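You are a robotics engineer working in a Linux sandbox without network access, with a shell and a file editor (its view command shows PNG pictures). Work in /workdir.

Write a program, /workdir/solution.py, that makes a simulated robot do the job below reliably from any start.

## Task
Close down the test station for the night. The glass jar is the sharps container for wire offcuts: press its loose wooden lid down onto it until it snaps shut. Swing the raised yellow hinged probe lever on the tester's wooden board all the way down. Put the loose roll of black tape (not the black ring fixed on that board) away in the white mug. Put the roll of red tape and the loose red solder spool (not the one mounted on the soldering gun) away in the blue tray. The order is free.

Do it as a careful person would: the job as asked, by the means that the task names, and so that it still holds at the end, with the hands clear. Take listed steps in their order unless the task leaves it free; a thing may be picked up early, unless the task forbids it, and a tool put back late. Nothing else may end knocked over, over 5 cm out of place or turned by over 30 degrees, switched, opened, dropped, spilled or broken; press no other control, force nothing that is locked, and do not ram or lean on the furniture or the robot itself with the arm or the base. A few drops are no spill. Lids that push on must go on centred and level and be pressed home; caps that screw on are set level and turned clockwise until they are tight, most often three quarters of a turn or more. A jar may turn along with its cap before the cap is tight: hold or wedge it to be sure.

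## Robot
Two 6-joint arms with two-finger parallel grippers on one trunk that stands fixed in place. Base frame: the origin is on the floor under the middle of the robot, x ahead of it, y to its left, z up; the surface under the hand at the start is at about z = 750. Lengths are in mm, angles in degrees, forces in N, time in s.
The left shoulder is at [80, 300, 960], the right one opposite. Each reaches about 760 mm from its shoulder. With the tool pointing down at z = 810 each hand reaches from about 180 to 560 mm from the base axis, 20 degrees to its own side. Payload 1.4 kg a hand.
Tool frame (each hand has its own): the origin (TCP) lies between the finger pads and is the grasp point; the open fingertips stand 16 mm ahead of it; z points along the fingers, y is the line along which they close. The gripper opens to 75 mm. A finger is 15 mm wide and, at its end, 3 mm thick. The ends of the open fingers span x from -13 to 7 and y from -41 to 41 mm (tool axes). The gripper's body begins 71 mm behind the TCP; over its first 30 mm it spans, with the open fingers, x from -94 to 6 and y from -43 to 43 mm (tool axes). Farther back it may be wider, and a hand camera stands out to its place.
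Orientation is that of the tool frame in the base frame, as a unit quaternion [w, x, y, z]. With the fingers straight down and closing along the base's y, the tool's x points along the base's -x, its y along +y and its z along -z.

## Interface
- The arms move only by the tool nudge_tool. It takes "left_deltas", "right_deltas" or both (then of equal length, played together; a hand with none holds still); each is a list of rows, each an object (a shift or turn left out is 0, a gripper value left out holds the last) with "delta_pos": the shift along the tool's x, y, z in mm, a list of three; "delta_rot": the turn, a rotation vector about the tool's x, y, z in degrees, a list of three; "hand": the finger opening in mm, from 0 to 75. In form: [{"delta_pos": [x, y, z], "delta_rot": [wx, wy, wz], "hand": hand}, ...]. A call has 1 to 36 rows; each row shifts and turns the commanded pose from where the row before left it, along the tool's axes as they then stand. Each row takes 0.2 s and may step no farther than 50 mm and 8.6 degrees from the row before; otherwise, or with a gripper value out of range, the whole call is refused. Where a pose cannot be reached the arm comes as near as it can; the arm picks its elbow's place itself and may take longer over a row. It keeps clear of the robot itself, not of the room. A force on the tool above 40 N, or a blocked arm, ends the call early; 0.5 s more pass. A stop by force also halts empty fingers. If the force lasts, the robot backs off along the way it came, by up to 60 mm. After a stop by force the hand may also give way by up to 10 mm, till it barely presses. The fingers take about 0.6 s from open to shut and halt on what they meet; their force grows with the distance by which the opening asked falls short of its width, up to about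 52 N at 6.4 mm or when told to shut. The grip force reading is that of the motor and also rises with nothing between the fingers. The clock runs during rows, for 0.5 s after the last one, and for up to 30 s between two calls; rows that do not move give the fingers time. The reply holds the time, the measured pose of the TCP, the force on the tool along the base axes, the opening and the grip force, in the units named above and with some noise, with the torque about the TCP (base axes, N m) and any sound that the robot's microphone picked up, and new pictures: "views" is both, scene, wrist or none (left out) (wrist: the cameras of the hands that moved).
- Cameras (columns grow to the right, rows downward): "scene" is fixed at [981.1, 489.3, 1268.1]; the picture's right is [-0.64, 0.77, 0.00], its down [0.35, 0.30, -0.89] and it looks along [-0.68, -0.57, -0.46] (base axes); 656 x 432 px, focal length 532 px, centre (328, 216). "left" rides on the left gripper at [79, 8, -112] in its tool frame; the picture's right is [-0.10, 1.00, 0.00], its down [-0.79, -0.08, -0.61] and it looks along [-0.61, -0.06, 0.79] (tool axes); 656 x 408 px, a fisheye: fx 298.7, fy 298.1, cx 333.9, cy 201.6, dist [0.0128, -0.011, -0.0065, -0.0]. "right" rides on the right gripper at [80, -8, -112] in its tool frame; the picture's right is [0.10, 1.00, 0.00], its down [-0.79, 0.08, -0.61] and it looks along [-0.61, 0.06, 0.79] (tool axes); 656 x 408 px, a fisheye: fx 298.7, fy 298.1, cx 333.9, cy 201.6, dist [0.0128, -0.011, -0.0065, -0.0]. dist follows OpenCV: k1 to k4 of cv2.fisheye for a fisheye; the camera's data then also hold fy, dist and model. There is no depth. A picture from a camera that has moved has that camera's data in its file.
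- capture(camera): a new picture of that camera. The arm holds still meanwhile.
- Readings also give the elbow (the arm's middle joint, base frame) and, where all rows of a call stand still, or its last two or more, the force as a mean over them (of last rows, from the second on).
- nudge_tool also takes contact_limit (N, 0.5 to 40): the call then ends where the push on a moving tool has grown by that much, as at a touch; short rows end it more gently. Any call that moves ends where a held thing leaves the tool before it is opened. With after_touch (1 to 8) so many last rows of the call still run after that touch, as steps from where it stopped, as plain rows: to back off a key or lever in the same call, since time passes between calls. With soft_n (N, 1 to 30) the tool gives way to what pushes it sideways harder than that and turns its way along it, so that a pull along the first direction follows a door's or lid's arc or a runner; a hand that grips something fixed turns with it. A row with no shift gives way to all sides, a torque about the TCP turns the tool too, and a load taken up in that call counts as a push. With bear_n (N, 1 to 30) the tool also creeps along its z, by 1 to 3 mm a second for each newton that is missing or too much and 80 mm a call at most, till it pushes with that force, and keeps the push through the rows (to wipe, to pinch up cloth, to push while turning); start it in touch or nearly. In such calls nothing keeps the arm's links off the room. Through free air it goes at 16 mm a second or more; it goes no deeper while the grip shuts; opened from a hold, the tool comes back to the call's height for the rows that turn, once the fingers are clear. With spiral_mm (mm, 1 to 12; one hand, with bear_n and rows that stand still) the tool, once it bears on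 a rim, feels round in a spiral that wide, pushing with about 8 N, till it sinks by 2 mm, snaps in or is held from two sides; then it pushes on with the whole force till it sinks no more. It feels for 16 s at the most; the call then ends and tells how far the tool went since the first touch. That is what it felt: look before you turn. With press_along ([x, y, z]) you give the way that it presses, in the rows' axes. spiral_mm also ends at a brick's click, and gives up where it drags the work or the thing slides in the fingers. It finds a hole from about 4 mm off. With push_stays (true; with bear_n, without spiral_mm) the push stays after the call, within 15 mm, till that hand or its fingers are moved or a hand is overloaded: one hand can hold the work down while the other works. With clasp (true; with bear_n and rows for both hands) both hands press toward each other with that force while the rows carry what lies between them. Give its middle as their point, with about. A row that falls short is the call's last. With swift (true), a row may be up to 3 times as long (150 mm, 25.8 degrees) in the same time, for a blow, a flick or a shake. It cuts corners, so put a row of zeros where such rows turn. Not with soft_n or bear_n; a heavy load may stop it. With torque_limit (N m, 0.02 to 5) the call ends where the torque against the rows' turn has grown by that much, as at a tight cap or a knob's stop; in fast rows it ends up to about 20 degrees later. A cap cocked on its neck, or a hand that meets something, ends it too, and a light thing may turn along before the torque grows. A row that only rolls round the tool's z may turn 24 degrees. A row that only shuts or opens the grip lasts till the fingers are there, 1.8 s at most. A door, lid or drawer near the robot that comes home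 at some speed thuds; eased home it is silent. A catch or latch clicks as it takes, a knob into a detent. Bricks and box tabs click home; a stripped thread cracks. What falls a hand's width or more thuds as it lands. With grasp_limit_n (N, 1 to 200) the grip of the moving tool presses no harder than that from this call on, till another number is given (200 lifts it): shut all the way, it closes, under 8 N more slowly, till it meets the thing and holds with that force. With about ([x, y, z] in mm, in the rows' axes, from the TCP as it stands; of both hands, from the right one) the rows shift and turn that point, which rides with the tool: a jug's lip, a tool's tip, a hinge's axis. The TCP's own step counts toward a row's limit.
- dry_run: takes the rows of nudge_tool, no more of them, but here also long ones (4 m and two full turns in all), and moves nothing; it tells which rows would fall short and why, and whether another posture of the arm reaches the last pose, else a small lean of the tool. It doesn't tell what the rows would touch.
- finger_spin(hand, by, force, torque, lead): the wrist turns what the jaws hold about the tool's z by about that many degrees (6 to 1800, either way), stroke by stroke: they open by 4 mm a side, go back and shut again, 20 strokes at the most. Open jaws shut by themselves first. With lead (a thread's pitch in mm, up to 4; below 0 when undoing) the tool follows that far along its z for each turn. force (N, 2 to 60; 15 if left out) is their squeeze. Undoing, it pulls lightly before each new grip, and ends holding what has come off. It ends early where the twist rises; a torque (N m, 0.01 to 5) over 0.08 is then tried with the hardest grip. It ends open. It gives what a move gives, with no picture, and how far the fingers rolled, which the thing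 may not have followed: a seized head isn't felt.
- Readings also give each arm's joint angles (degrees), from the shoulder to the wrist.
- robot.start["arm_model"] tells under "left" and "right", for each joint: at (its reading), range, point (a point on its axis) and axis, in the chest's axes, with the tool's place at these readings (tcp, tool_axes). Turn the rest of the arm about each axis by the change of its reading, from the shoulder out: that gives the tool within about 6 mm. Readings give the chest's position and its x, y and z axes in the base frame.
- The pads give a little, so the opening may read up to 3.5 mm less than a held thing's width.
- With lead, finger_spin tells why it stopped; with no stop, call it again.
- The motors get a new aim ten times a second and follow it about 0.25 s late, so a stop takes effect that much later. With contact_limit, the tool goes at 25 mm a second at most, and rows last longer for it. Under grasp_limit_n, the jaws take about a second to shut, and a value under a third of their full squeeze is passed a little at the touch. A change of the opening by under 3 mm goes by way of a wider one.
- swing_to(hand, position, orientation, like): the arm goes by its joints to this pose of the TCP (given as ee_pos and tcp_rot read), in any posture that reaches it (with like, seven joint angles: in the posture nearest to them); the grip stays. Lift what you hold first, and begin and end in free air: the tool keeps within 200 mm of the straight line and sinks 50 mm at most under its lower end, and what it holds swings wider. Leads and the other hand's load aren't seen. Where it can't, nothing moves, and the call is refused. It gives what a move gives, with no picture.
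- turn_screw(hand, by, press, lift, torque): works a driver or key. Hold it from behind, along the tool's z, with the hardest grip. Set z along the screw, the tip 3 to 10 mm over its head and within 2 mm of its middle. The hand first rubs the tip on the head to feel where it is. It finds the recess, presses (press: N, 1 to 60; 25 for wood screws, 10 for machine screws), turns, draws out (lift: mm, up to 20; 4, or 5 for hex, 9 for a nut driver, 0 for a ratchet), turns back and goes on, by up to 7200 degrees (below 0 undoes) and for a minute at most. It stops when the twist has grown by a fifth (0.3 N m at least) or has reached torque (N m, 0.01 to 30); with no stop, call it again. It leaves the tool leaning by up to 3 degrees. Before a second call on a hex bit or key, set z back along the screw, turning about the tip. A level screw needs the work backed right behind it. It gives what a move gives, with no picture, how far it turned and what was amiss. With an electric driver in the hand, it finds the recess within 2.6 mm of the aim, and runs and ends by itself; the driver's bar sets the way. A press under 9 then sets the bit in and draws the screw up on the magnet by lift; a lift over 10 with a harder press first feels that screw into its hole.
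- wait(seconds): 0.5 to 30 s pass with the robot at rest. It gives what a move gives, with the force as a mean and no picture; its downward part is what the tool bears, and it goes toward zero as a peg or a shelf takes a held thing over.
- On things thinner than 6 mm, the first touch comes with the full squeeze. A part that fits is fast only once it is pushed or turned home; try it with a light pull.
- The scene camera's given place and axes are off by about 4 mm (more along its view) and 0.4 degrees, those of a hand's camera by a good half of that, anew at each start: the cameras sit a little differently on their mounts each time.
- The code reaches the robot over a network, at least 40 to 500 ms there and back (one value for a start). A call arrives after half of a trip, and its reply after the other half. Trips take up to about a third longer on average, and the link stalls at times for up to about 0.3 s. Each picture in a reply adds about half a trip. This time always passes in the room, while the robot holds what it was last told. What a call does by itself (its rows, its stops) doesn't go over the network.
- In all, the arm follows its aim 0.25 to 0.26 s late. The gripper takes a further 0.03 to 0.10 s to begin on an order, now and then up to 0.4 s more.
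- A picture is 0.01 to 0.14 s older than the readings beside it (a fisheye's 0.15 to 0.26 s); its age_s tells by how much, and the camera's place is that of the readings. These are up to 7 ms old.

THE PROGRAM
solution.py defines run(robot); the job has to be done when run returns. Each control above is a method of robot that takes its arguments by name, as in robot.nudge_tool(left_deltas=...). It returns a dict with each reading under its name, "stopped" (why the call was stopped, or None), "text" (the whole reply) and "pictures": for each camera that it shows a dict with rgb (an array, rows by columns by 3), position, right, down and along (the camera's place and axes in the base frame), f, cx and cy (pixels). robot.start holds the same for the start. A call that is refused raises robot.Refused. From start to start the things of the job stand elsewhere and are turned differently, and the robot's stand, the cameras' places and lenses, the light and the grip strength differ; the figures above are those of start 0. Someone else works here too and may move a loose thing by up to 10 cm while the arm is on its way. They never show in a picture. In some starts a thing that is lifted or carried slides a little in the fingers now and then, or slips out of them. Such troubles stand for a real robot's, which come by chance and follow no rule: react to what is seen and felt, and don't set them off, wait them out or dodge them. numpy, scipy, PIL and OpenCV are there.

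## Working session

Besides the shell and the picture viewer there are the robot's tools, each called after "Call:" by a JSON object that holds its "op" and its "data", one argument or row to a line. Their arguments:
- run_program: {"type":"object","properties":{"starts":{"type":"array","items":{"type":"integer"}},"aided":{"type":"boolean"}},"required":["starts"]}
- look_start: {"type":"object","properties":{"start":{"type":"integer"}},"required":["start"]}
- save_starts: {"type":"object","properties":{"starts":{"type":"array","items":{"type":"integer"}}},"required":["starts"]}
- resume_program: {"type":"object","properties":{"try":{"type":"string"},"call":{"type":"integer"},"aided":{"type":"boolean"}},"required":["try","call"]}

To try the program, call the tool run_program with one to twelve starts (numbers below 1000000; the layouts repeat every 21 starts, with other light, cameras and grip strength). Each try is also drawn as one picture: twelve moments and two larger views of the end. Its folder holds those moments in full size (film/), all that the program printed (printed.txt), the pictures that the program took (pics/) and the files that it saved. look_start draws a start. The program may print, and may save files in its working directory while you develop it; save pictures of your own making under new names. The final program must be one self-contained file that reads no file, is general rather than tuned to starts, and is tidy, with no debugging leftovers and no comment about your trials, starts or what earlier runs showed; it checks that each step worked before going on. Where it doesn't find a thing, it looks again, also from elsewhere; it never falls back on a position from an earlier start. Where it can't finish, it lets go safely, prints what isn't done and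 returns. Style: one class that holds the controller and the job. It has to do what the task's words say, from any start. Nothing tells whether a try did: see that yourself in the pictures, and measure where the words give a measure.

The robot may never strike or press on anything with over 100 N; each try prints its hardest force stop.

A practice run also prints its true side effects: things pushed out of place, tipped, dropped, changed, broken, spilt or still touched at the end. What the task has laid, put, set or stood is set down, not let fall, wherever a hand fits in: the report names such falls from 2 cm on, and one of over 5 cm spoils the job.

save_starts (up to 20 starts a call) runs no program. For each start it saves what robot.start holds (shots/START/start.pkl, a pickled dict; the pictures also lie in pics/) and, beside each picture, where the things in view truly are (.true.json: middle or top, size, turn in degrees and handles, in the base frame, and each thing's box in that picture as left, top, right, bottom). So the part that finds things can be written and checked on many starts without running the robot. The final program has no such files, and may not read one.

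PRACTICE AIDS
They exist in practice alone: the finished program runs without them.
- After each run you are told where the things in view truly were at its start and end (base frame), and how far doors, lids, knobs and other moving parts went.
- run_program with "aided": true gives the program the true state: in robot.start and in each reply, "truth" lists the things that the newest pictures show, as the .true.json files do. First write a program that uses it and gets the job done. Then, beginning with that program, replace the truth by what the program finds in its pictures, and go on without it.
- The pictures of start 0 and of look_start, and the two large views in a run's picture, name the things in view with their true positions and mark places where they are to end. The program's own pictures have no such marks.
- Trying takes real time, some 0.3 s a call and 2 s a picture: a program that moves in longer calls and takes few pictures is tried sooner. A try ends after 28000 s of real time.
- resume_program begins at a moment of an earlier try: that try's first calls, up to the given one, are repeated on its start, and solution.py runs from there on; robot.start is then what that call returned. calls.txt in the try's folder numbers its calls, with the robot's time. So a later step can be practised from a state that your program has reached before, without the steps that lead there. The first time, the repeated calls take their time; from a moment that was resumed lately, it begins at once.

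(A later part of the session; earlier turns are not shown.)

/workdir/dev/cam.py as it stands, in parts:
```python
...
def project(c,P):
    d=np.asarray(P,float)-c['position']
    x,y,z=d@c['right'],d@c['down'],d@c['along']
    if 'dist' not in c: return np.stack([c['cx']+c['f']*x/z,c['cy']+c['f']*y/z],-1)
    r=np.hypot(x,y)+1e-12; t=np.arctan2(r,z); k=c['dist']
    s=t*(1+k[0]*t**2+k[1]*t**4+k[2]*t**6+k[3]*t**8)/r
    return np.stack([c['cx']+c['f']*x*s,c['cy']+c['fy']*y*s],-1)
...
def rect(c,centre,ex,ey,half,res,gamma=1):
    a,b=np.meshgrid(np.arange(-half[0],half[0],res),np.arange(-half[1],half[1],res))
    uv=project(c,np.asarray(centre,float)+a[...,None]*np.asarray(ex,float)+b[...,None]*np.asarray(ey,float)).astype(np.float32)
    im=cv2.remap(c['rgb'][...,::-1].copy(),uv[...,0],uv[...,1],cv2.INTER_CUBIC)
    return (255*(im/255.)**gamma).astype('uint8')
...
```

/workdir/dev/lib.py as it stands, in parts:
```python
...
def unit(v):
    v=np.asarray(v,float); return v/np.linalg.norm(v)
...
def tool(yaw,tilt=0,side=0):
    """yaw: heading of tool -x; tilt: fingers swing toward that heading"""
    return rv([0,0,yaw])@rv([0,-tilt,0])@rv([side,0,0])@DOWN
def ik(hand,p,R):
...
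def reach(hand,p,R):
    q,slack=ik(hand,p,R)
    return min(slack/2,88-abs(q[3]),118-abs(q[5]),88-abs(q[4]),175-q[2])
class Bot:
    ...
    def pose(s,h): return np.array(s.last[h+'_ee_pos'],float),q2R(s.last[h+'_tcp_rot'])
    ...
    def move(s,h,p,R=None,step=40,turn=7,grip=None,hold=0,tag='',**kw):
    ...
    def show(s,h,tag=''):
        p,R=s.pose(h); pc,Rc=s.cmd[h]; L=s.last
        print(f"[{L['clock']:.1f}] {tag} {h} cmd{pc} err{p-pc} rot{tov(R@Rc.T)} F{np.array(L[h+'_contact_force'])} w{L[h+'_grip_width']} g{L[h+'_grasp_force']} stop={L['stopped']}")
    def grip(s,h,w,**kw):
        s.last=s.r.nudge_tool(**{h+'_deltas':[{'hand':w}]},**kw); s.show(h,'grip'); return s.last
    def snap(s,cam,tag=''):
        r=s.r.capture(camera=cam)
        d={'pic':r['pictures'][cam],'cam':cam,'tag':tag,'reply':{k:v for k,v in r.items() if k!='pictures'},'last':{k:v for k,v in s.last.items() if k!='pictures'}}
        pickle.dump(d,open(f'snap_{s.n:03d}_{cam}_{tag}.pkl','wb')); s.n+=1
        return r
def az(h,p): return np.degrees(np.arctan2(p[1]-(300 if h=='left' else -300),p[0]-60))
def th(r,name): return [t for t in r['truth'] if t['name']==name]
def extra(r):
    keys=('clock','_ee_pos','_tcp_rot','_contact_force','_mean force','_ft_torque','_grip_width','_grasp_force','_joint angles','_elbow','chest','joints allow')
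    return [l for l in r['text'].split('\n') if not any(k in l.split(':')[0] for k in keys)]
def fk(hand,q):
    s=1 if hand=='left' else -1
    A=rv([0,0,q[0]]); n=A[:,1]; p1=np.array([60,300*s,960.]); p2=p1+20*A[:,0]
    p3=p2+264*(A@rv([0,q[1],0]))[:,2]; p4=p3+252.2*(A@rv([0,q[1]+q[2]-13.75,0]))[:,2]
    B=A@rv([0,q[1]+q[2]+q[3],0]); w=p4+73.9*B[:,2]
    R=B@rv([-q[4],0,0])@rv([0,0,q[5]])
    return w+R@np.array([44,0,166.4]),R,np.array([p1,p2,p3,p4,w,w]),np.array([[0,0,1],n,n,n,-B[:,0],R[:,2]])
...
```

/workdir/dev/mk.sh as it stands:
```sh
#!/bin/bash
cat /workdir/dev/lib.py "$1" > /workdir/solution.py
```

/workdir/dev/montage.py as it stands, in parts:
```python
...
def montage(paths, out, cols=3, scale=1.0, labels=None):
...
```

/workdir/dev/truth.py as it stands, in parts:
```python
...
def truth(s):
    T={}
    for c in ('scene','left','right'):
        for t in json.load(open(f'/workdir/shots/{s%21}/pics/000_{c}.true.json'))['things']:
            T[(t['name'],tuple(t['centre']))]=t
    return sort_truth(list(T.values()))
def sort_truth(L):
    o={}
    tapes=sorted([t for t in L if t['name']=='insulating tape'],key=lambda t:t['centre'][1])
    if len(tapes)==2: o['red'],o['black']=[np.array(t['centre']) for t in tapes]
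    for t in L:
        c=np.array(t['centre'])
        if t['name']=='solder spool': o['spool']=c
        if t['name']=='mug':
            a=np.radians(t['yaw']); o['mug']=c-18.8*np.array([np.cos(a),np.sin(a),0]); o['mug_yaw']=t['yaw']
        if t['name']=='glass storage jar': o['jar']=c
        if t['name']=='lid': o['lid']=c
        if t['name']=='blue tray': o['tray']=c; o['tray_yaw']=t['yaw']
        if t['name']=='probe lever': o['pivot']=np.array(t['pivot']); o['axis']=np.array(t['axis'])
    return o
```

```bash
cd /workdir && cat > dev/e5.py <<'E'
def run(robot):
    b=Bot(robot); h='right'
    b.show=lambda *a:None
    def settle(h,p,R,n=2,**kw):
        off=np.zeros(3); b.move(h,p,R,**kw)
        for i in range(n):
            off+=np.clip(p-b.pose(h)[0],-8,8); b.move(h,p+off,R)
        print('settle',p,b.pose(h)[0]-p)
    L=th(robot.start,'probe lever')[0]; piv=np.array(L['pivot']); ax=unit(L['axis']); fr=np.cross([0,0,1],ax)
    def peg(a):
        a=np.radians(a); return piv+76.7*(fr*np.cos(a)+np.array([0,0,1])*np.sin(a))+16*(-fr*np.sin(a)+np.array([0,0,1])*np.cos(a))
    R=tool(-45,15); o=R@[1,0,6.]
    print(reach(h,peg(95)-o+[0,0,45],R))
    b.move(h,b.cmd[h][0]*[1,1,0]+[0,0,930],tool(0,15),grip=40)
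    b.move(h,peg(95)-o+[0,0,45],R); b.snap(h,'lever')
    settle(h,peg(95)-o,R,step=10); b.snap(h,'lever')
    b.grip(h,0,grasp_limit_n=10); b.snap(h,'lever')
    def rep(r,tag): print(tag,th(r,'probe lever')[0]['now'],r[h+'_grip_width'],r[h+'_contact_force'],b.pose(h)[0]-b.cmd[h][0],extra(r))
    for a in (85,75,65,55,45): rep(b.move(h,peg(a)-o,R,step=5,views='scene'),a)
    b.grip(h,30); rep(b.move(h,peg(45)-o,R,hold=5,views='scene'),'open'); b.snap(h,'lever'); b.grip(h,0)
    for a in (35,25,15,5,-5,-12): rep(b.move(h,peg(a)-o,R,step=5,views='scene'),a)
    b.snap(h,'lever'); b.grip(h,30); rep(b.move(h,peg(0)-o+[0,0,80],R,views='scene'),'up'); b.snap(h,'lever')
    b.move(h,[350,-300,930],tool(0,10))
    h='left'
    tp=np.array(max(th(robot.start,'insulating tape'),key=lambda t:t['centre'][1])['centre']); m=th(robot.start,'mug')[0]
    a=np.radians(m['yaw']); mug=np.array(m['centre'])-18.8*np.array([np.cos(a),np.sin(a),0])
    R=tool(az(h,tp),42); o=R@[0,0,7.]
    b.move(h,b.cmd[h][0]*[1,1,0]+[0,0,930],tool(0,15))
    b.move(h,tp-o+[0,0,70],R); b.snap(h,'tape')
    settle(h,tp-o+[0,0,3],R,step=10); b.snap(h,'tape')
    r=b.grip(h,0,grasp_limit_n=20); print(r[h+'_grip_width'])
    b.move(h,tp-o+[0,0,120],R,step=20); b.snap(h,'held')
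    R=tool(az(h,mug),42); o=R@[0,0,7.]; mug[2]=875; print(reach(h,mug-o,R))
    settle(h,mug-o,R,step=20); b.snap(h,'mug'); r=b.snap('scene','mug'); print(th(r,'insulating tape'),mug)
    t=[t for t in th(r,'insulating tape') if t['centre'][2]>800][0]
    p=b.pose(h)[0]+(mug-t['centre'])*[1,1,0]
    settle(h,p,R); r=b.snap('scene','mug'); print(th(r,'insulating tape'))
    settle(h,p-[0,0,25],R,n=1,step=4); r=b.snap('scene','mug'); b.snap(h,'mug'); print(th(r,'insulating tape'))
    r=b.grip(h,70); print(extra(r))
    r=b.move(h,p+[0,0,30],R,step=10); print(extra(r)); b.snap(h,'mug')
E
dev/mk.sh dev/e5.py
```

```text
(no output)
```

Call:
{"op": "run_program", "data": {
  "starts": [1],
  "aided": true
}}

```text
start 1: the program ran to its end; ended at 55 s after 55 calls; force stops 0; side effects: none; picture: runs/011_start1/film.png
truly, at the start (base frame, mm): glass storage jar middle [495.0, -28.0, 792.0], turned -135.0 degrees; probe lever middle [534.0, -246.0, 823.0], turned to 95.0 degrees (shut 0.0, open 95.0); insulating tape middle [571.0, 159.0, 759.0], turned -49.0 degrees; mug middle [615.0, 37.0, 797.0], turned 151.0 degrees; solder spool middle [453.0, 99.0, 764.0], turned -76.0 degrees; blue tray middle [333.0, -101.0, 765.0], turned -139.0 degrees; insulating tape middle [372.0, 49.0, 759.0], turned -125.0 degrees; led tester cord middle [514.0, -343.0, 776.0]; kitchen scale middle [226.0, -247.0, 759.0], turned -135.0 degrees; fume fan cord middle [576.0, -314.0, 761.0]; led tester plug middle [516.0, -460.0, 787.0], turned -135.0 degrees; fume fan plug middle [445.0, -530.0, 787.0], turned -135.0 degrees; test button middle [625.0, -206.0, 817.0], slid to -0.0 (shut 0.0, open 4.0); soldering gun plug middle [455.0, 125.0, 665.0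], turned -135.0 degrees; lid middle [492.0, -32.0, 844.0], turned -135.0 degrees; gun power switch middle [664.0, 307.0, 786.0], slid to 8.0 (shut 0.0, open 8.0)
truly, at the end (base frame, mm): glass storage jar middle [495.0, -28.0, 792.0], turned -135.0 degrees; probe lever middle [497.0, -209.0, 780.0], turned to -0.0 degrees (shut 0.0, open 95.0); mug middle [615.0, 37.0, 797.0], turned 151.0 degrees; solder spool middle [453.0, 99.0, 764.0], turned -76.0 degrees; blue tray middle [333.0, -101.0, 765.0], turned -139.0 degrees; insulating tape middle [372.0, 49.0, 759.0], turned -125.0 degrees; lid middle [492.0, -32.0, 844.0], turned -135.0 degrees; tester power switch middle [700.0, -134.0, 818.0], slid to 0.0 (shut 0.0, open 12.0); short wire middle [503.0, -37.0, 756.0], turned -135.0 degrees; short wire middle [499.0, -32.0, 756.0], turned -135.0 degrees; short wire middle [491.0, -24.0, 756.0], turned -135.0 degrees; steel wool middle [771.0, 99.0, 768.0], turned -135.0 degrees; kitchen scale middle [226.0, -247.0, 759.0], turned -135.0 degrees; steel dish middle [771.0, 99.0, 759.0], turned -135.0 degrees; voltage dial middle [660.0, -177.0, 820.0], turned to 0.0 degrees (shut -40.0, open 40.0); led tester cord middle [514.0, -343.0, 776.0]
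truly, parts that move: probe lever turns from 0 (shut) to 95 (open) degrees: 95 at the start, -0 to 95 on the way, -0 at the end; test button slides from 0 (shut) to 4 (open) mm: -0 at the start, -0 to -0 on the way, -0 at the end; gun power switch slides from 0 (shut) to 8 (open) mm: 8 at the start, 8 to 8 on the way, 8 at the end; voltage dial turns from -40 (shut) to 40 (open) degrees: 0 at the start, 0 to 0 on the way, 0 at the end; tester power switch slides from 0 (shut) to 12 (open) mm: 0 at the start, 0 to 0 on the way, 0 at the end; pliers handle turns from 0 (shut) to 32 (open) degrees: 17 at the start, 17 to 17 on the way, 17 at the end
11.909599000360544
settle [ 545.6 -256.6  859.1] [-1.6  0.1 -3.8]
85 92.8 12.2 [7.3, 1.1, 0.2] [ 6.9 -4.6 -7.1] []
75 84.7 12.2 [8.6, 0.8, -0.2] [ 8.6 -6.3 -5.9] []
65 75.3 11.8 [8.4, 0.6, 0.5] [ 9.2 -6.9 -3.9] []
55 66.0 11.8 [8.4, 1.2, 0.4] [ 9.2 -7.4 -2. ] []
45 59.6 11.8 [8.3, 0.2, 1.7] [12.1 -9.4  2. ] []
open -0.0 30.0 [2.9, 1.1, -0.7] [ 2.4 -1.5 -1.3] []
35 -0.0 0.0 [6.5, 0.8, -0.5] [-1.2 -2.4 -5.5] []
25 -0.0 0.0 [8.3, 1.4, -1.1] [-1.7 -1.5 -4.7] []
15 -0.0 0.0 [0.4, -0.9, 0.8] [ 2.1 -2.2 -1.9] []
5 -0.0 0.0 [5.6, 0.2, 1.2] [ 8.5 -4.8  3.3] []
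-5 -0.0 0.0 [1.2, -1.2, 3.2] [11.9 -6.2 12.6] []
-12 -0.0 0.0 [-0.1, -2.8, 4.2] [15.3 -5.9 16.2] []
up -0.0 30.0 [-2.7, -1.5, -1.6] [-0.8 -3.5 -5.1] []
settle [566.5 160.2 767.2] [ 0.5  0.1 -0.5]
61.0
9.613789940513556
settle [627.2  29.9 880.2] [ 1.  -0.9  0.7]
[{'name': 'insulating tape', 'centre': [631.0, 26.0, 872.0], 'size': [62.0, 62.0, 19.0], 'yaw': -59.0, 'tilt': 1, 'foot_top_z': [862.0, 882.0]}, {'name': 'insulating tape', 'centre': [372.0, 49.0, 759.0], 'size': [62.0, 62.0, 19.0], 'yaw': -125.0, 'tilt': 0, 'foot_top_z': [750.0, 769.0]}] [631.4  27.9 875. ]
settle [628.6  30.9 880.9] [1.  0.1 5.5]
[{'name': 'insulating tape', 'centre': [631.0, 26.0, 877.0], 'size': [62.0, 62.0, 19.0], 'yaw': -59.0, 'tilt': 1, 'foot_top_z': [867.0, 887.0]}, {'name': 'insulating tape', 'centre': [372.0, 49.0, 759.0], 'size': [62.0, 62.0, 19.0], 'yaw': -125.0, 'tilt': 0, 'foot_top_z': [750.0, 769.0]}]
settle [628.6  30.9 855.9] [-0.7 -1.1  1.4]
[{'name': 'insulating tape', 'centre': [630.0, 26.0, 848.0], 'size': [62.0, 62.0, 19.0], 'yaw': -59.0, 'tilt': 1, 'foot_top_z': [838.0, 858.0]}, {'name': 'insulating tape', 'centre': [372.0, 49.0, 759.0], 'size': [62.0, 62.0, 19.0], 'yaw': -125.0, 'tilt': 0, 'foot_top_z': [750.0, 769.0]}]
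[]
[]
```

```bash
cd /workdir && python3 - <<'E'
import sys,glob; sys.path.insert(0,'/workdir/dev')
from lib import *; from cam import *; from montage import *
fs=[f for f in sorted(glob.glob('/workdir/runs/011_start1/snap*.pkl')) if 'scene' not in f]
ims=[pickle.load(open(f,'rb'))['pic']['rgb'][...,::-1] for f in fs]
montage(ims,'/workdir/dev/z.png',3,labels=[f[-18:] for f in fs])
E
```

```text
(no output)
```

View /workdir/dev/z.png

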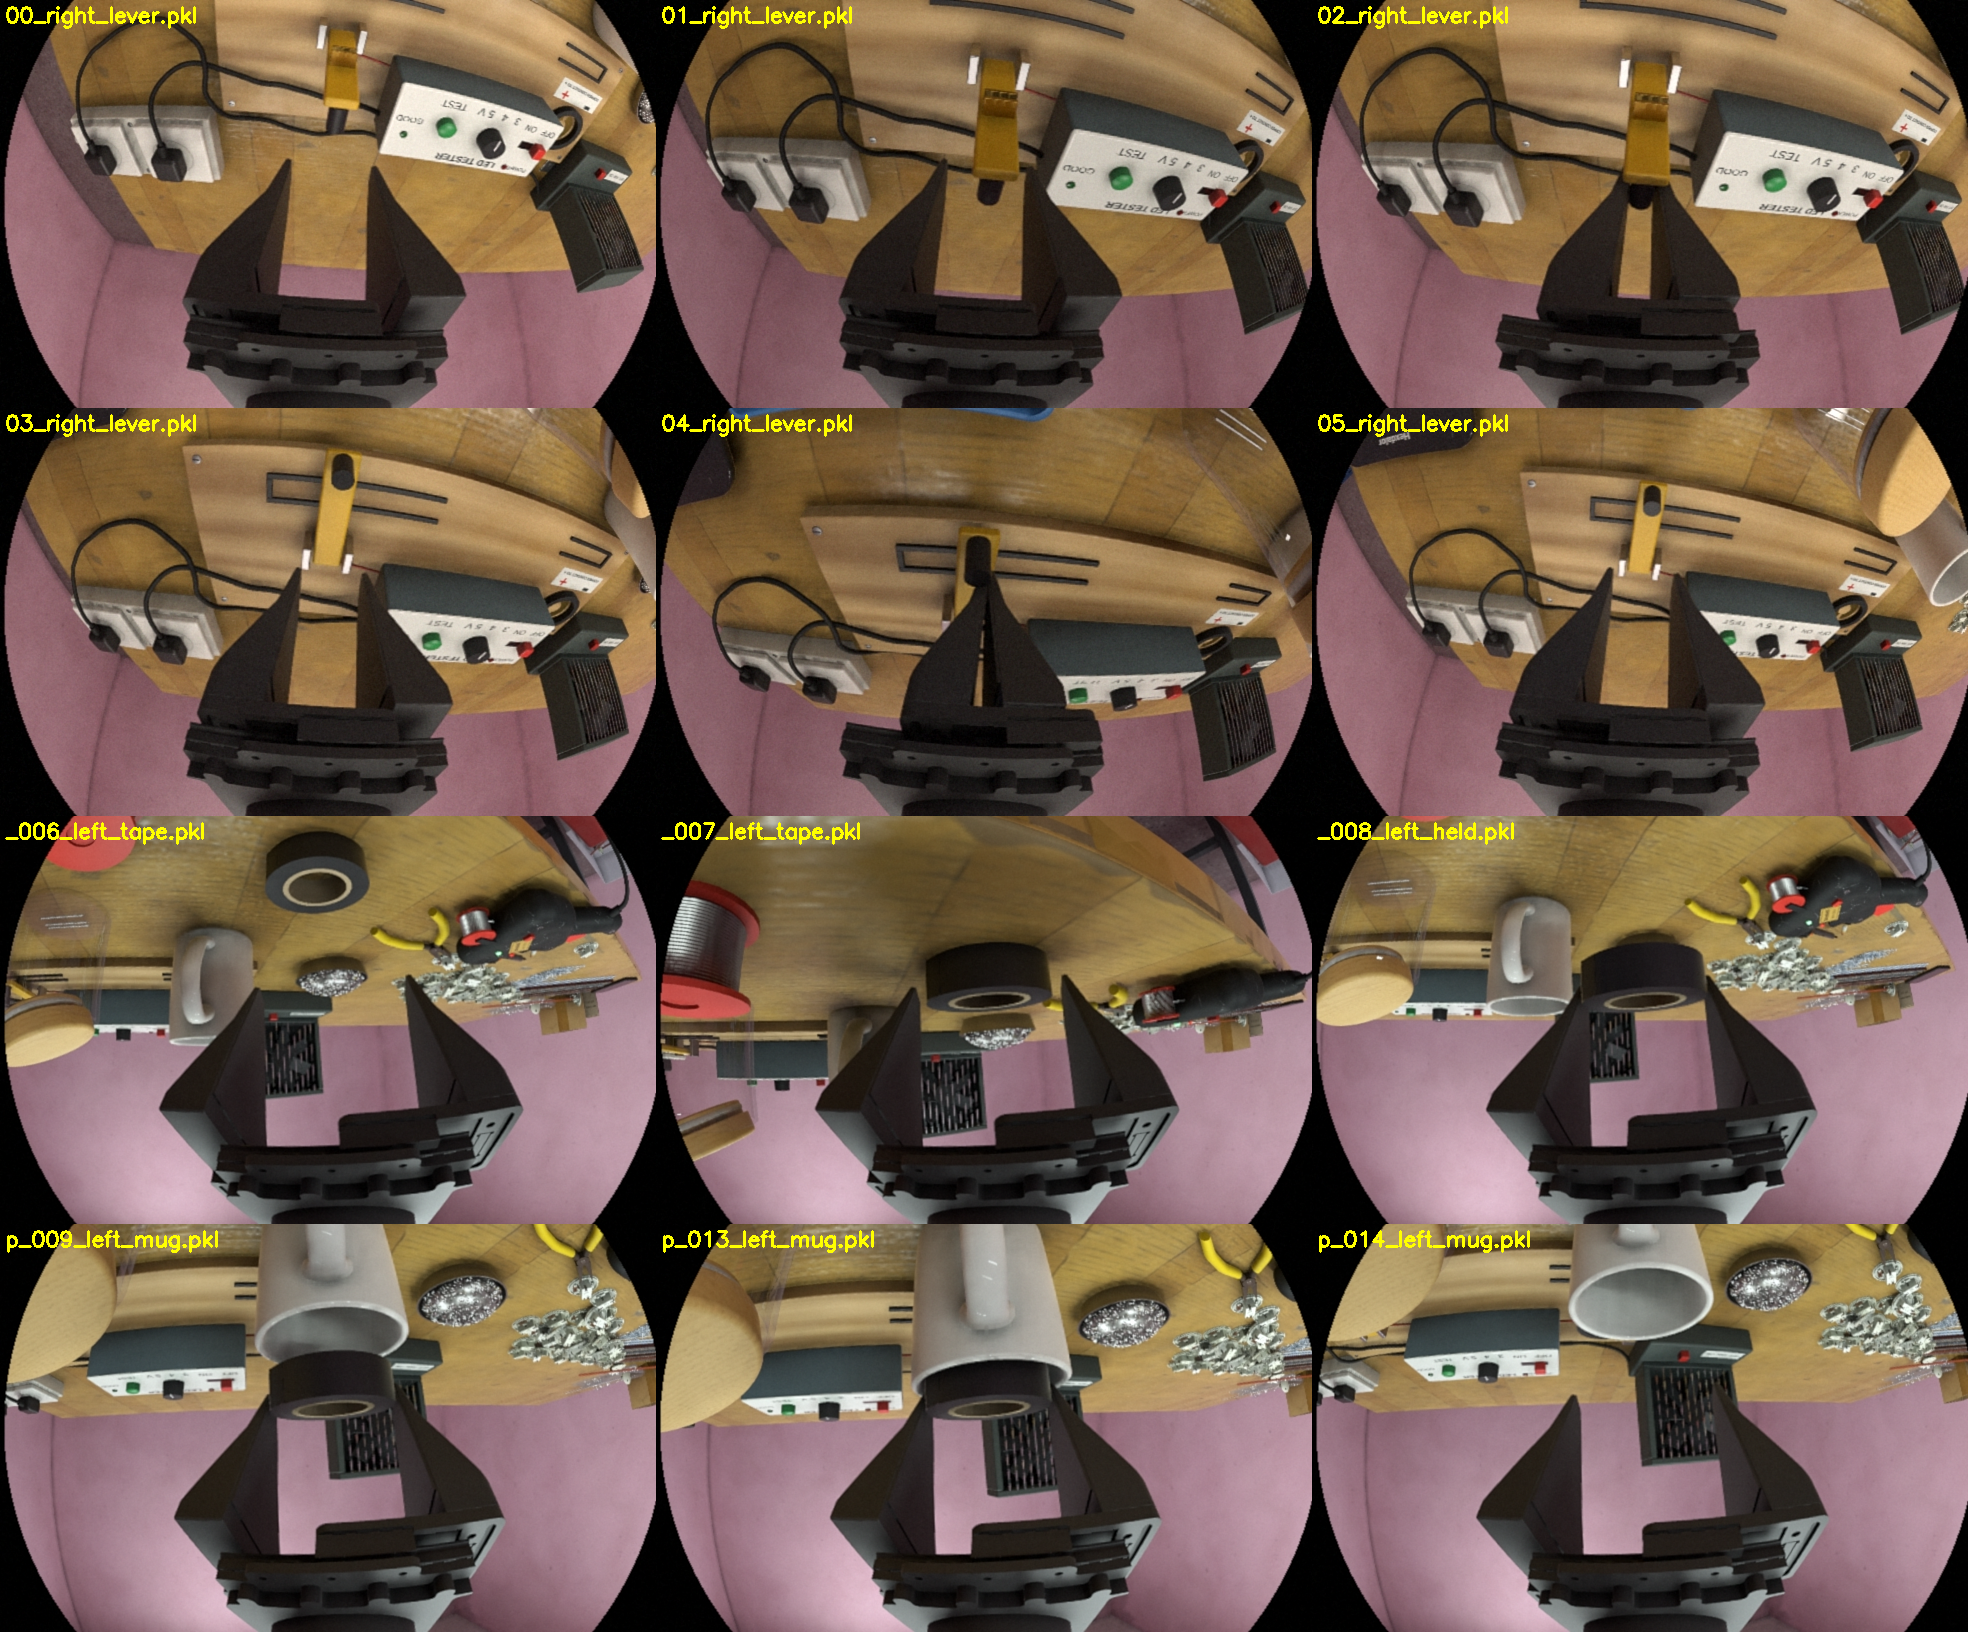

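View /workdir/runs/011_start1/film.png

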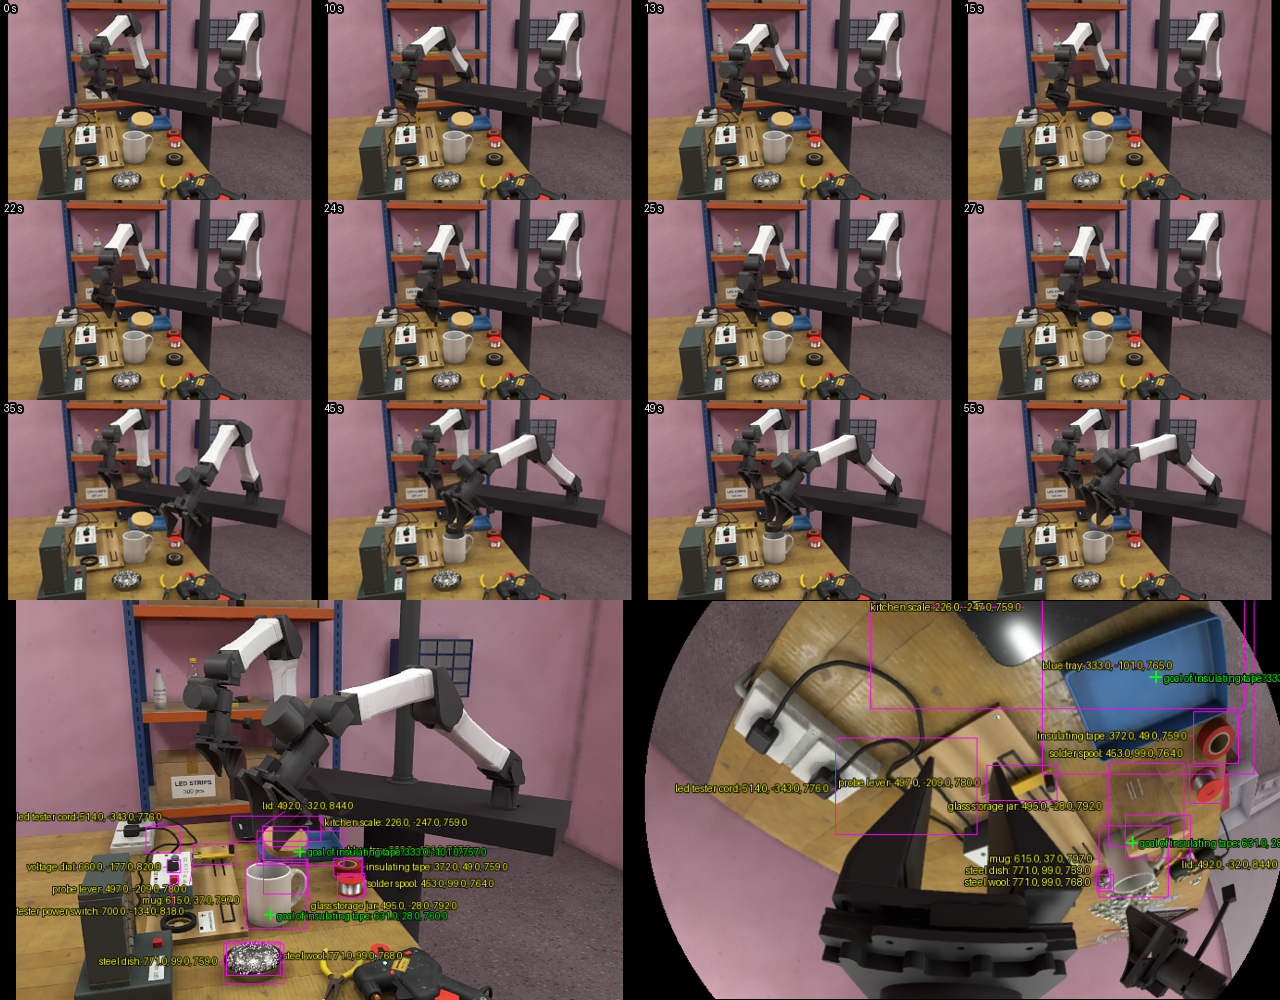

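```bash
cd /workdir && python3 - <<'E'
import sys,glob; sys.path.insert(0,'/workdir/dev')
from lib import *; from cam import *; from montage import *; from truth import *
T=truth(1)
def L(p): return pickle.load(open(glob.glob(p)[0],'rb'))['pic']
def grid(im,half,res,step=10):
    im=im.copy()
    for v in range(-(half[0]//step)*step,half[0],step):
        x=int((v+half[0])/res); cv2.line(im,(x,0),(x,8),(0,255,0),1); cv2.putText(im,str(v),(x-8,20),0,.35,(0,255,0))
    for v in range(-(half[1]//step)*step,half[1],step):
        y=int((v+half[1])/res); cv2.line(im,(0,y),(8,y),(0,255,0),1); cv2.putText(im,str(v),(10,y+4),0,.35,(0,255,0))
    return im
ims=[]
R='/workdir/runs/004_start1/'
for f,n,z in((R+'snap_001*','red',769),(R+'snap_008*','spool',778),(R+'snap_008*','mug',845),(R+'snap_004*','black',769)):
    ims.append(grid(rect(L(f),np.r_[T[n][:2],z],[1,0,0],[0,-1,0],(50,50),.21),(50,50),.21))
ax=unit(T['axis']); fr=np.cross([0,0,1],ax)
R='/workdir/runs/011_start1/'
for f,z in((R+'snap_005*',762),(R+'snap_005*',782)):
    ims.append(grid(rect(L(f),np.r_[T['pivot'][:2],z],ax,fr,(119,119),.5),(119,119),.5,20))
c=pickle.load(open('/workdir/shots/10/start.pkl','rb'))['pictures']['scene']
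ims.append(grid(rect(c,T['pivot']+[0,0,40],fr,[0,0,-1],(70,70),.3),(70,70),.3))
ims.append(grid(rect(L('/workdir/runs/008_start1/snap_000*'),T['pivot']+[0,0,40],-ax,[0,0,-1],(70,70),.3),(70,70),.3))
montage(ims,'/workdir/dev/z.png',4)
E
```

```text
(no output)
```

View /workdir/dev/z.png

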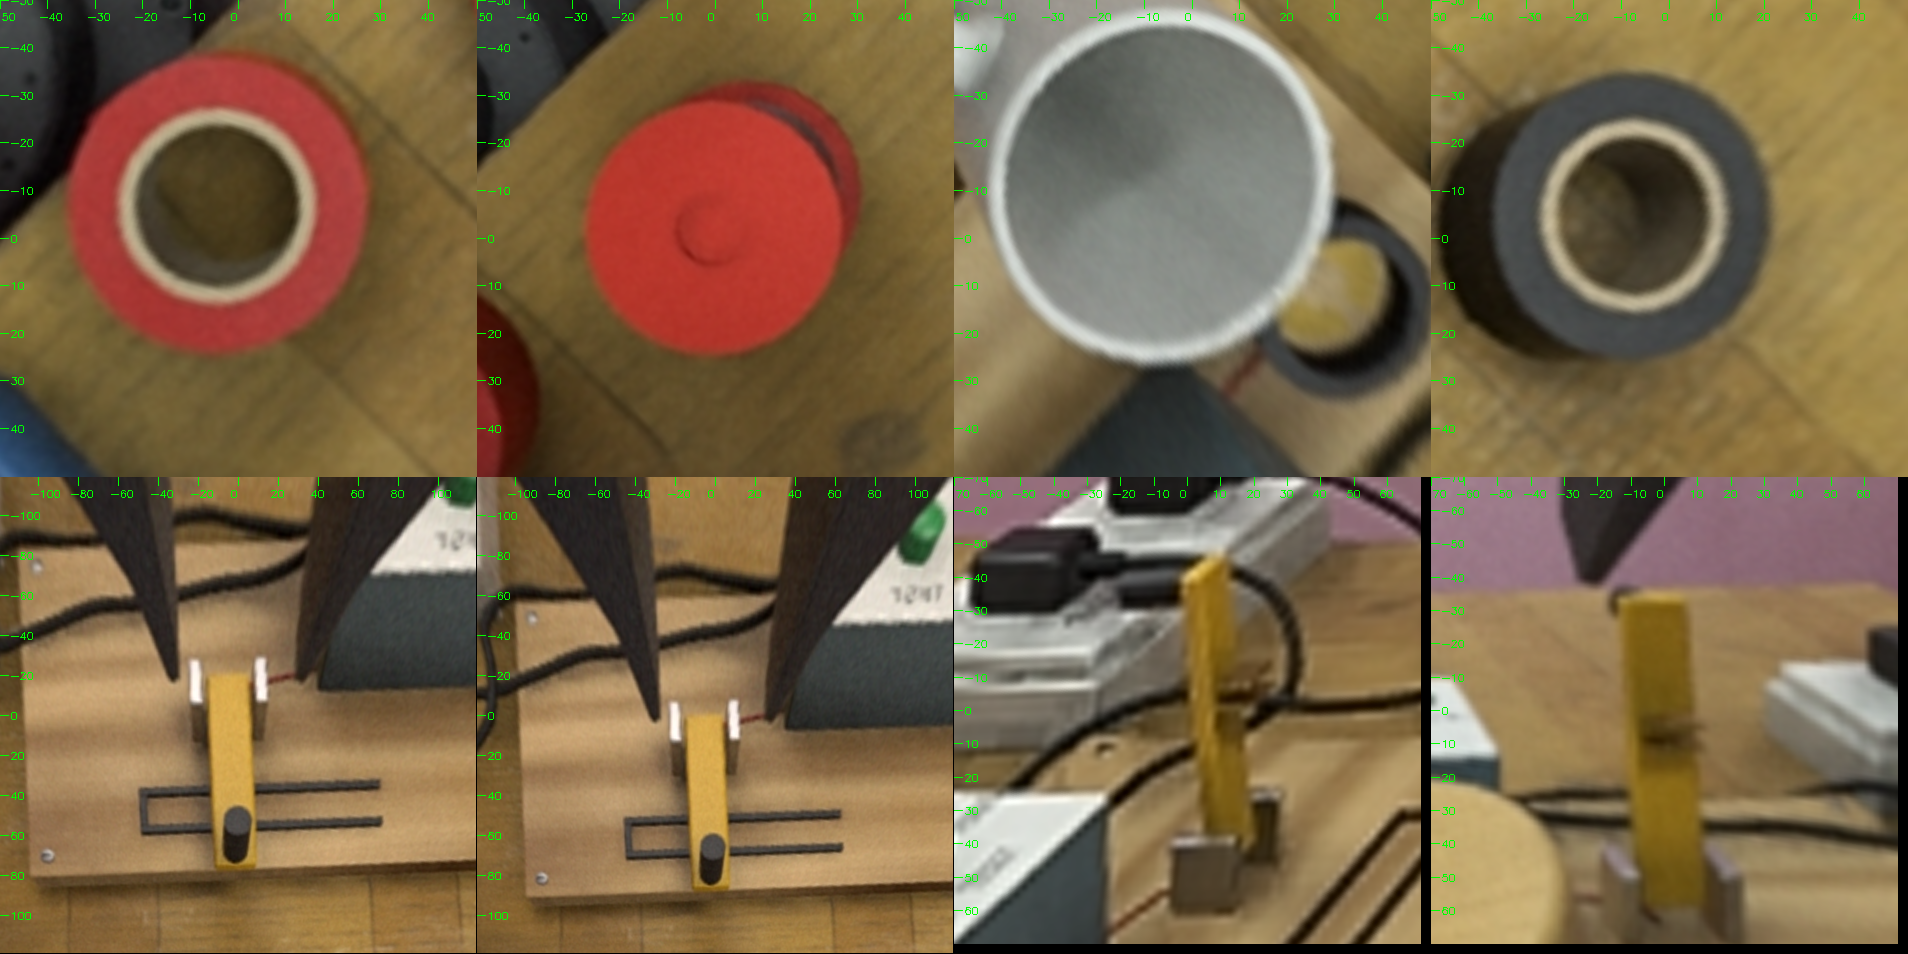

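Call:
{"op": "save_starts", "data": {
  "starts": [40,41,42,43,44,45,46,47,48,49,50,51,52,53,54,55,56,57,58,59]
}}

```text
shots/40: start.pkl, pics/000_scene.true.json, pics/000_right.true.json, pics/000_left.true.json
shots/41: start.pkl, pics/000_scene.true.json, pics/000_right.true.json, pics/000_left.true.json
shots/42: start.pkl, pics/000_scene.true.json, pics/000_right.true.json, pics/000_left.true.json
shots/43: start.pkl, pics/000_scene.true.json, pics/000_right.true.json, pics/000_left.true.json
shots/44: start.pkl, pics/000_scene.true.json, pics/000_right.true.json, pics/000_left.true.json
shots/45: start.pkl, pics/000_scene.true.json, pics/000_right.true.json, pics/000_left.true.json
shots/46: start.pkl, pics/000_scene.true.json, pics/000_right.true.json, pics/000_left.true.json
shots/47: start.pkl, pics/000_scene.true.json, pics/000_right.true.json, pics/000_left.true.json
shots/48: start.pkl, pics/000_scene.true.json, pics/000_right.true.json, pics/000_left.true.json
shots/49: start.pkl, pics/000_scene.true.json, pics/000_right.true.json, pics/000_left.true.json
shots/50: start.pkl, pics/000_scene.true.json, pics/000_right.true.json, pics/000_left.true.json
shots/51: start.pkl, pics/000_scene.true.json, pics/000_right.true.json, pics/000_left.true.json
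shots/52: start.pkl, pics/000_scene.true.json, pics/000_right.true.json, pics/000_left.true.json
shots/53: start.pkl, pics/000_scene.true.json, pics/000_right.true.json, pics/000_left.true.json
shots/54: start.pkl, pics/000_scene.true.json, pics/000_right.true.json, pics/000_left.true.json
shots/55: start.pkl, pics/000_scene.true.json, pics/000_right.true.json, pics/000_left.true.json
shots/56: start.pkl, pics/000_scene.true.json, pics/000_right.true.json, pics/000_left.true.json
shots/57: start.pkl, pics/000_scene.true.json, pics/000_right.true.json, pics/000_left.true.json
shots/58: start.pkl, pics/000_scene.true.json, pics/000_right.true.json, pics/000_left.true.json
shots/59: start.pkl, pics/000_scene.true.json, pics/000_right.true.json, pics/000_left.true.json
```

Call:
{"op": "save_starts", "data": {
  "starts": [60,61,62,63,64,65,66,67,68,69,70,71,72,73,74,75,76,77,87,108]
}}

```text
shots/60: start.pkl, pics/000_scene.true.json, pics/000_right.true.json, pics/000_left.true.json
shots/61: start.pkl, pics/000_scene.true.json, pics/000_right.true.json, pics/000_left.true.json
shots/62: start.pkl, pics/000_scene.true.json, pics/000_right.true.json, pics/000_left.true.json
shots/63: start.pkl, pics/000_scene.true.json, pics/000_right.true.json, pics/000_left.true.json
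shots/64: start.pkl, pics/000_scene.true.json, pics/000_right.true.json, pics/000_left.true.json
shots/65: start.pkl, pics/000_scene.true.json, pics/000_right.true.json, pics/000_left.true.json
shots/66: start.pkl, pics/000_scene.true.json, pics/000_right.true.json, pics/000_left.true.json
shots/67: start.pkl, pics/000_scene.true.json, pics/000_right.true.json, pics/000_left.true.json
shots/68: start.pkl, pics/000_scene.true.json, pics/000_right.true.json, pics/000_left.true.json
shots/69: start.pkl, pics/000_scene.true.json, pics/000_right.true.json, pics/000_left.true.json
shots/70: start.pkl, pics/000_scene.true.json, pics/000_right.true.json, pics/000_left.true.json
shots/71: start.pkl, pics/000_scene.true.json, pics/000_right.true.json, pics/000_left.true.json
shots/72: start.pkl, pics/000_scene.true.json, pics/000_right.true.json, pics/000_left.true.json
shots/73: start.pkl, pics/000_scene.true.json, pics/000_right.true.json, pics/000_left.true.json
shots/74: start.pkl, pics/000_scene.true.json, pics/000_right.true.json, pics/000_left.true.json
shots/75: start.pkl, pics/000_scene.true.json, pics/000_right.true.json, pics/000_left.true.json
shots/76: start.pkl, pics/000_scene.true.json, pics/000_right.true.json, pics/000_left.true.json
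shots/77: start.pkl, pics/000_scene.true.json, pics/000_right.true.json, pics/000_left.true.json
shots/87: start.pkl, pics/000_scene.true.json, pics/000_right.true.json, pics/000_left.true.json
shots/108: start.pkl, pics/000_scene.true.json, pics/000_right.true.json, pics/000_left.true.json
```

```bash
cd /workdir && python3 - <<'E'
import sys,glob; sys.path.insert(0,'/workdir/dev')
from lib import *; from cam import *; from montage import *; from truth import *
S=sorted(int(x) for x in os.listdir('shots'))
ims=[]
for s in S:
    c=pickle.load(open(f'shots/{s}/start.pkl','rb'))['pictures']['scene']; T=truth(s)
    u=project(c,T['jar']+[20,20,0]); ims.append(cv2.getRectSubPix(c['rgb'][...,::-1].copy(),(300,220),(float(u[0]),float(u[1]))))
montage(ims,'dev/z.png',9,.72,S)
E
```

```text
(no output)
```

View /workdir/dev/z.png

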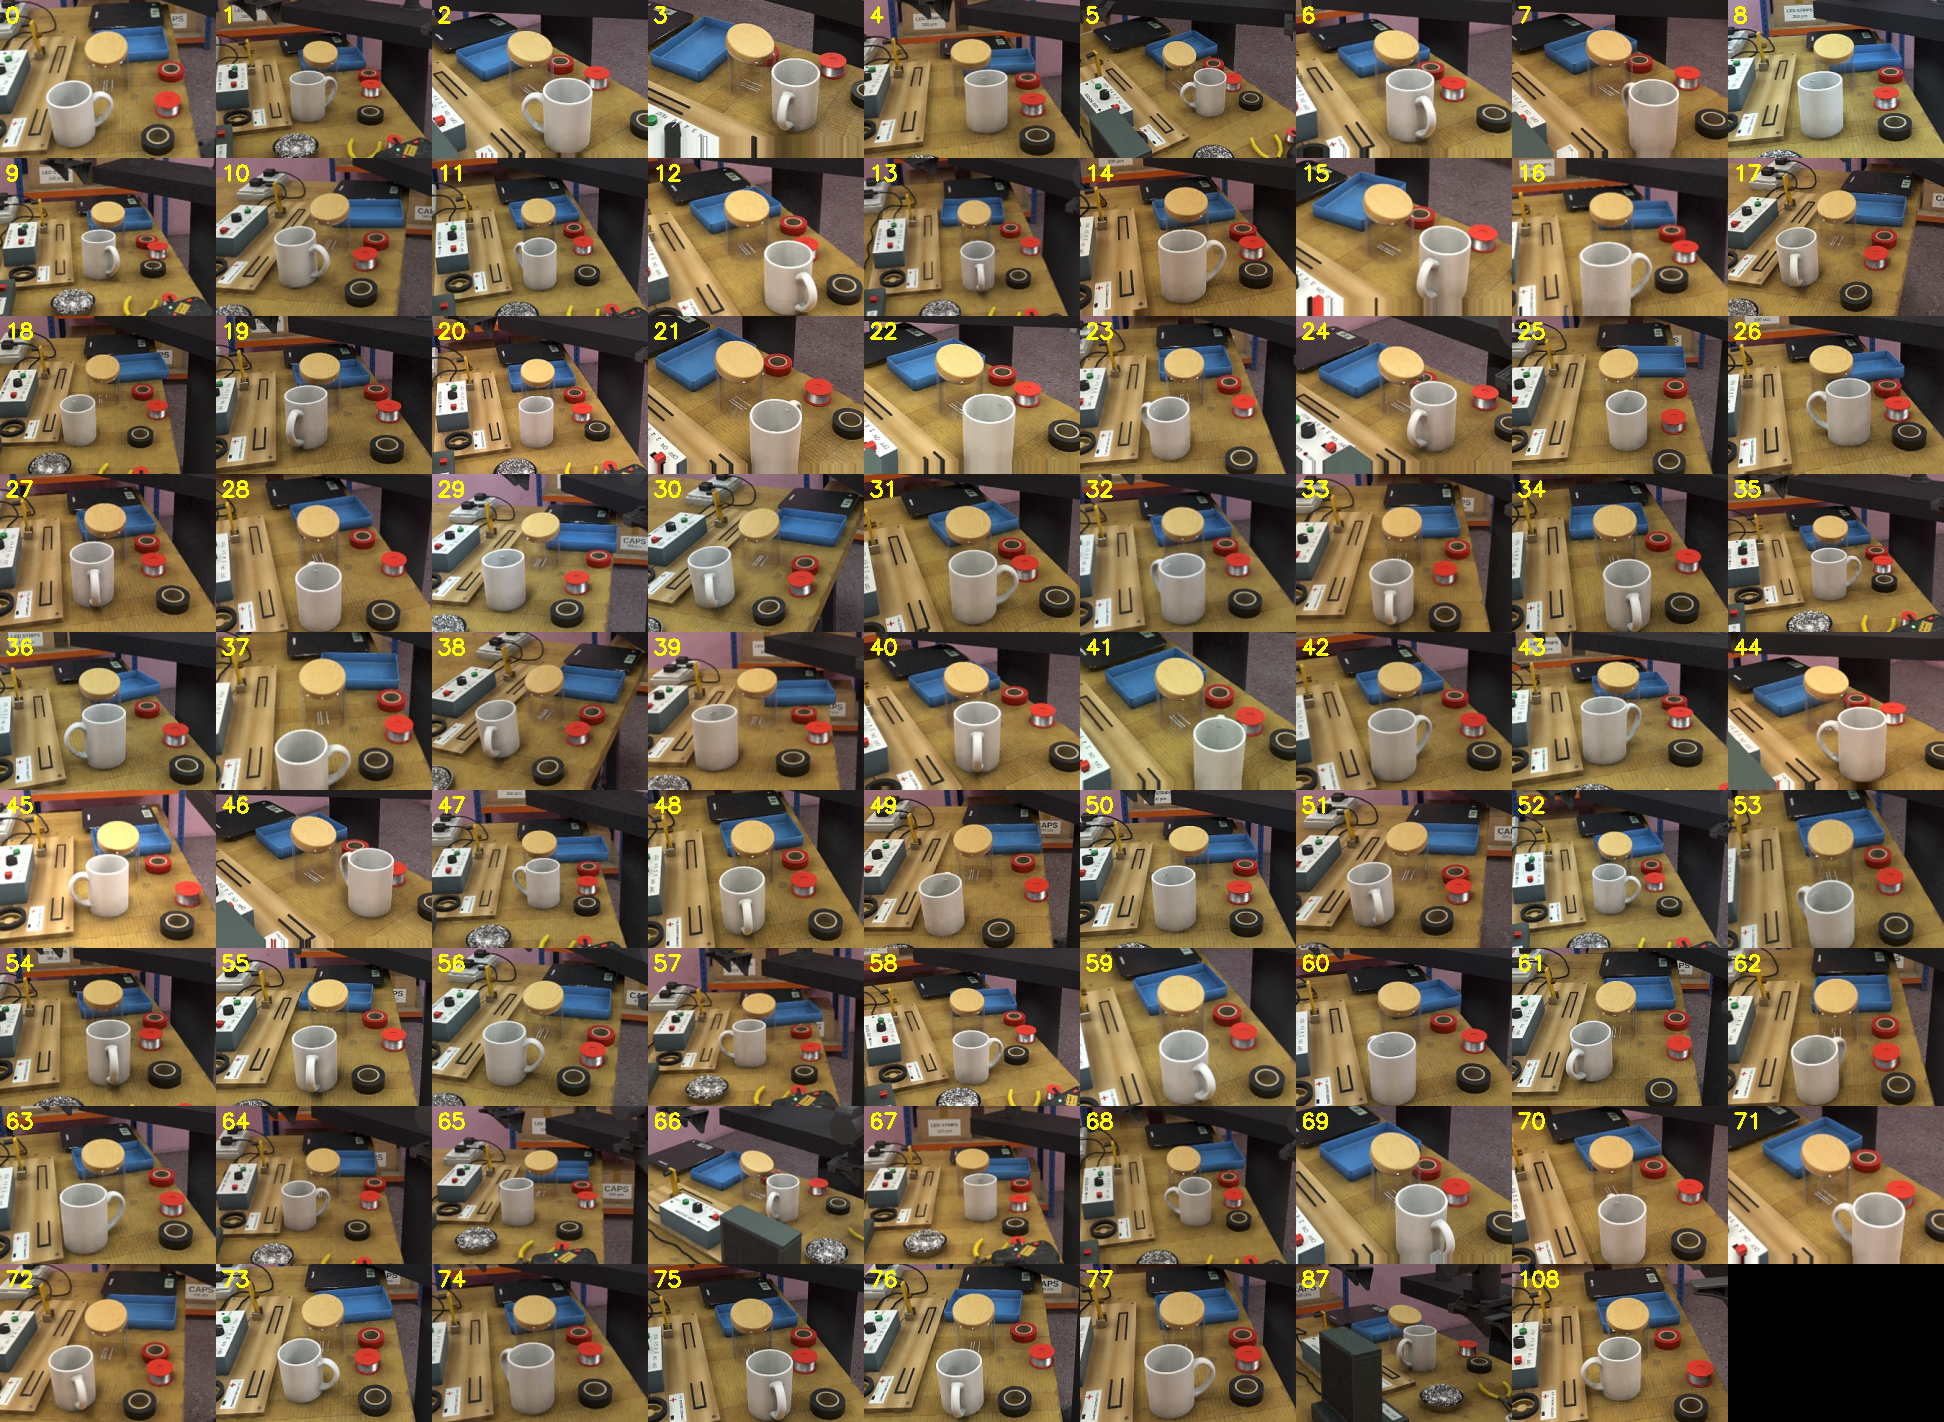

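```bash
cd /workdir && cat > dev/e6.py <<'E'
def run(robot):
    b=Bot(robot); h='left'; b.show=lambda *a:None
    rng=np.random.default_rng(0); log=[]
    b.move(h,b.cmd[h][0]*[1,1,0]+[0,0,930],tool(0,15))
    for P,t in (([420,60,900],10),([600,60,920],45)):
        P=np.array(P,float); R=tool(az(h,P),t); q0=ik(h,P,R)[0]; q=q0.copy()
        for i in range(45):
            q=q0+(q-q0)*.6+rng.normal(size=6)*rng.choice([.3,.8,1.5])*[.6,1,1,1,1,1]
            p,Rc=fk(h,q)[:2]; r=b.move(h,p,Rc,hold=i%2*2)
            log.append((q,ik(h,*b.pose(h))[0],r[h+'_joint angles'],r[h+'_contact_force'],p,b.pose(h)[0]))
    pickle.dump(log,open('fric.pkl','wb'))
    r=b.move(h,[720,60,920],tool(-20,30)); print(r['stopped'],extra(r),b.pose(h)[0])
    r=robot.nudge_tool(left_deltas=[{'delta_pos':[0,0,0]}]*3); print(extra(r),r['left_ee_pos']); b.last=r
    b.cmd[h]=b.pose(h)
    tp=np.array(min(th(robot.start,'insulating tape'),key=lambda t:t['centre'][1])['centre']); tray=np.array(th(robot.start,'blue tray')[0]['centre'])
    R=tool(az(h,tp),15); o=R@[0,0,7.]
    b.move(h,tp-o+[0,0,140],R); b.move(h,tp-o+[0,0,0],R,step=15); r=b.grip(h,0); print(r[h+'_grip_width'],r[h+'_grasp_force'])
    b.move(h,tp-o+[0,0,50],R); r=b.move(h,tray-o+[0,0,40],R,views='scene'); print(th(r,'insulating tape'))
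    r=b.grip(h,75); print(extra(r)); b.move(h,tray-o+[0,0,100],R)
E
dev/mk.sh dev/e6.py
```

```text
(no output)
```

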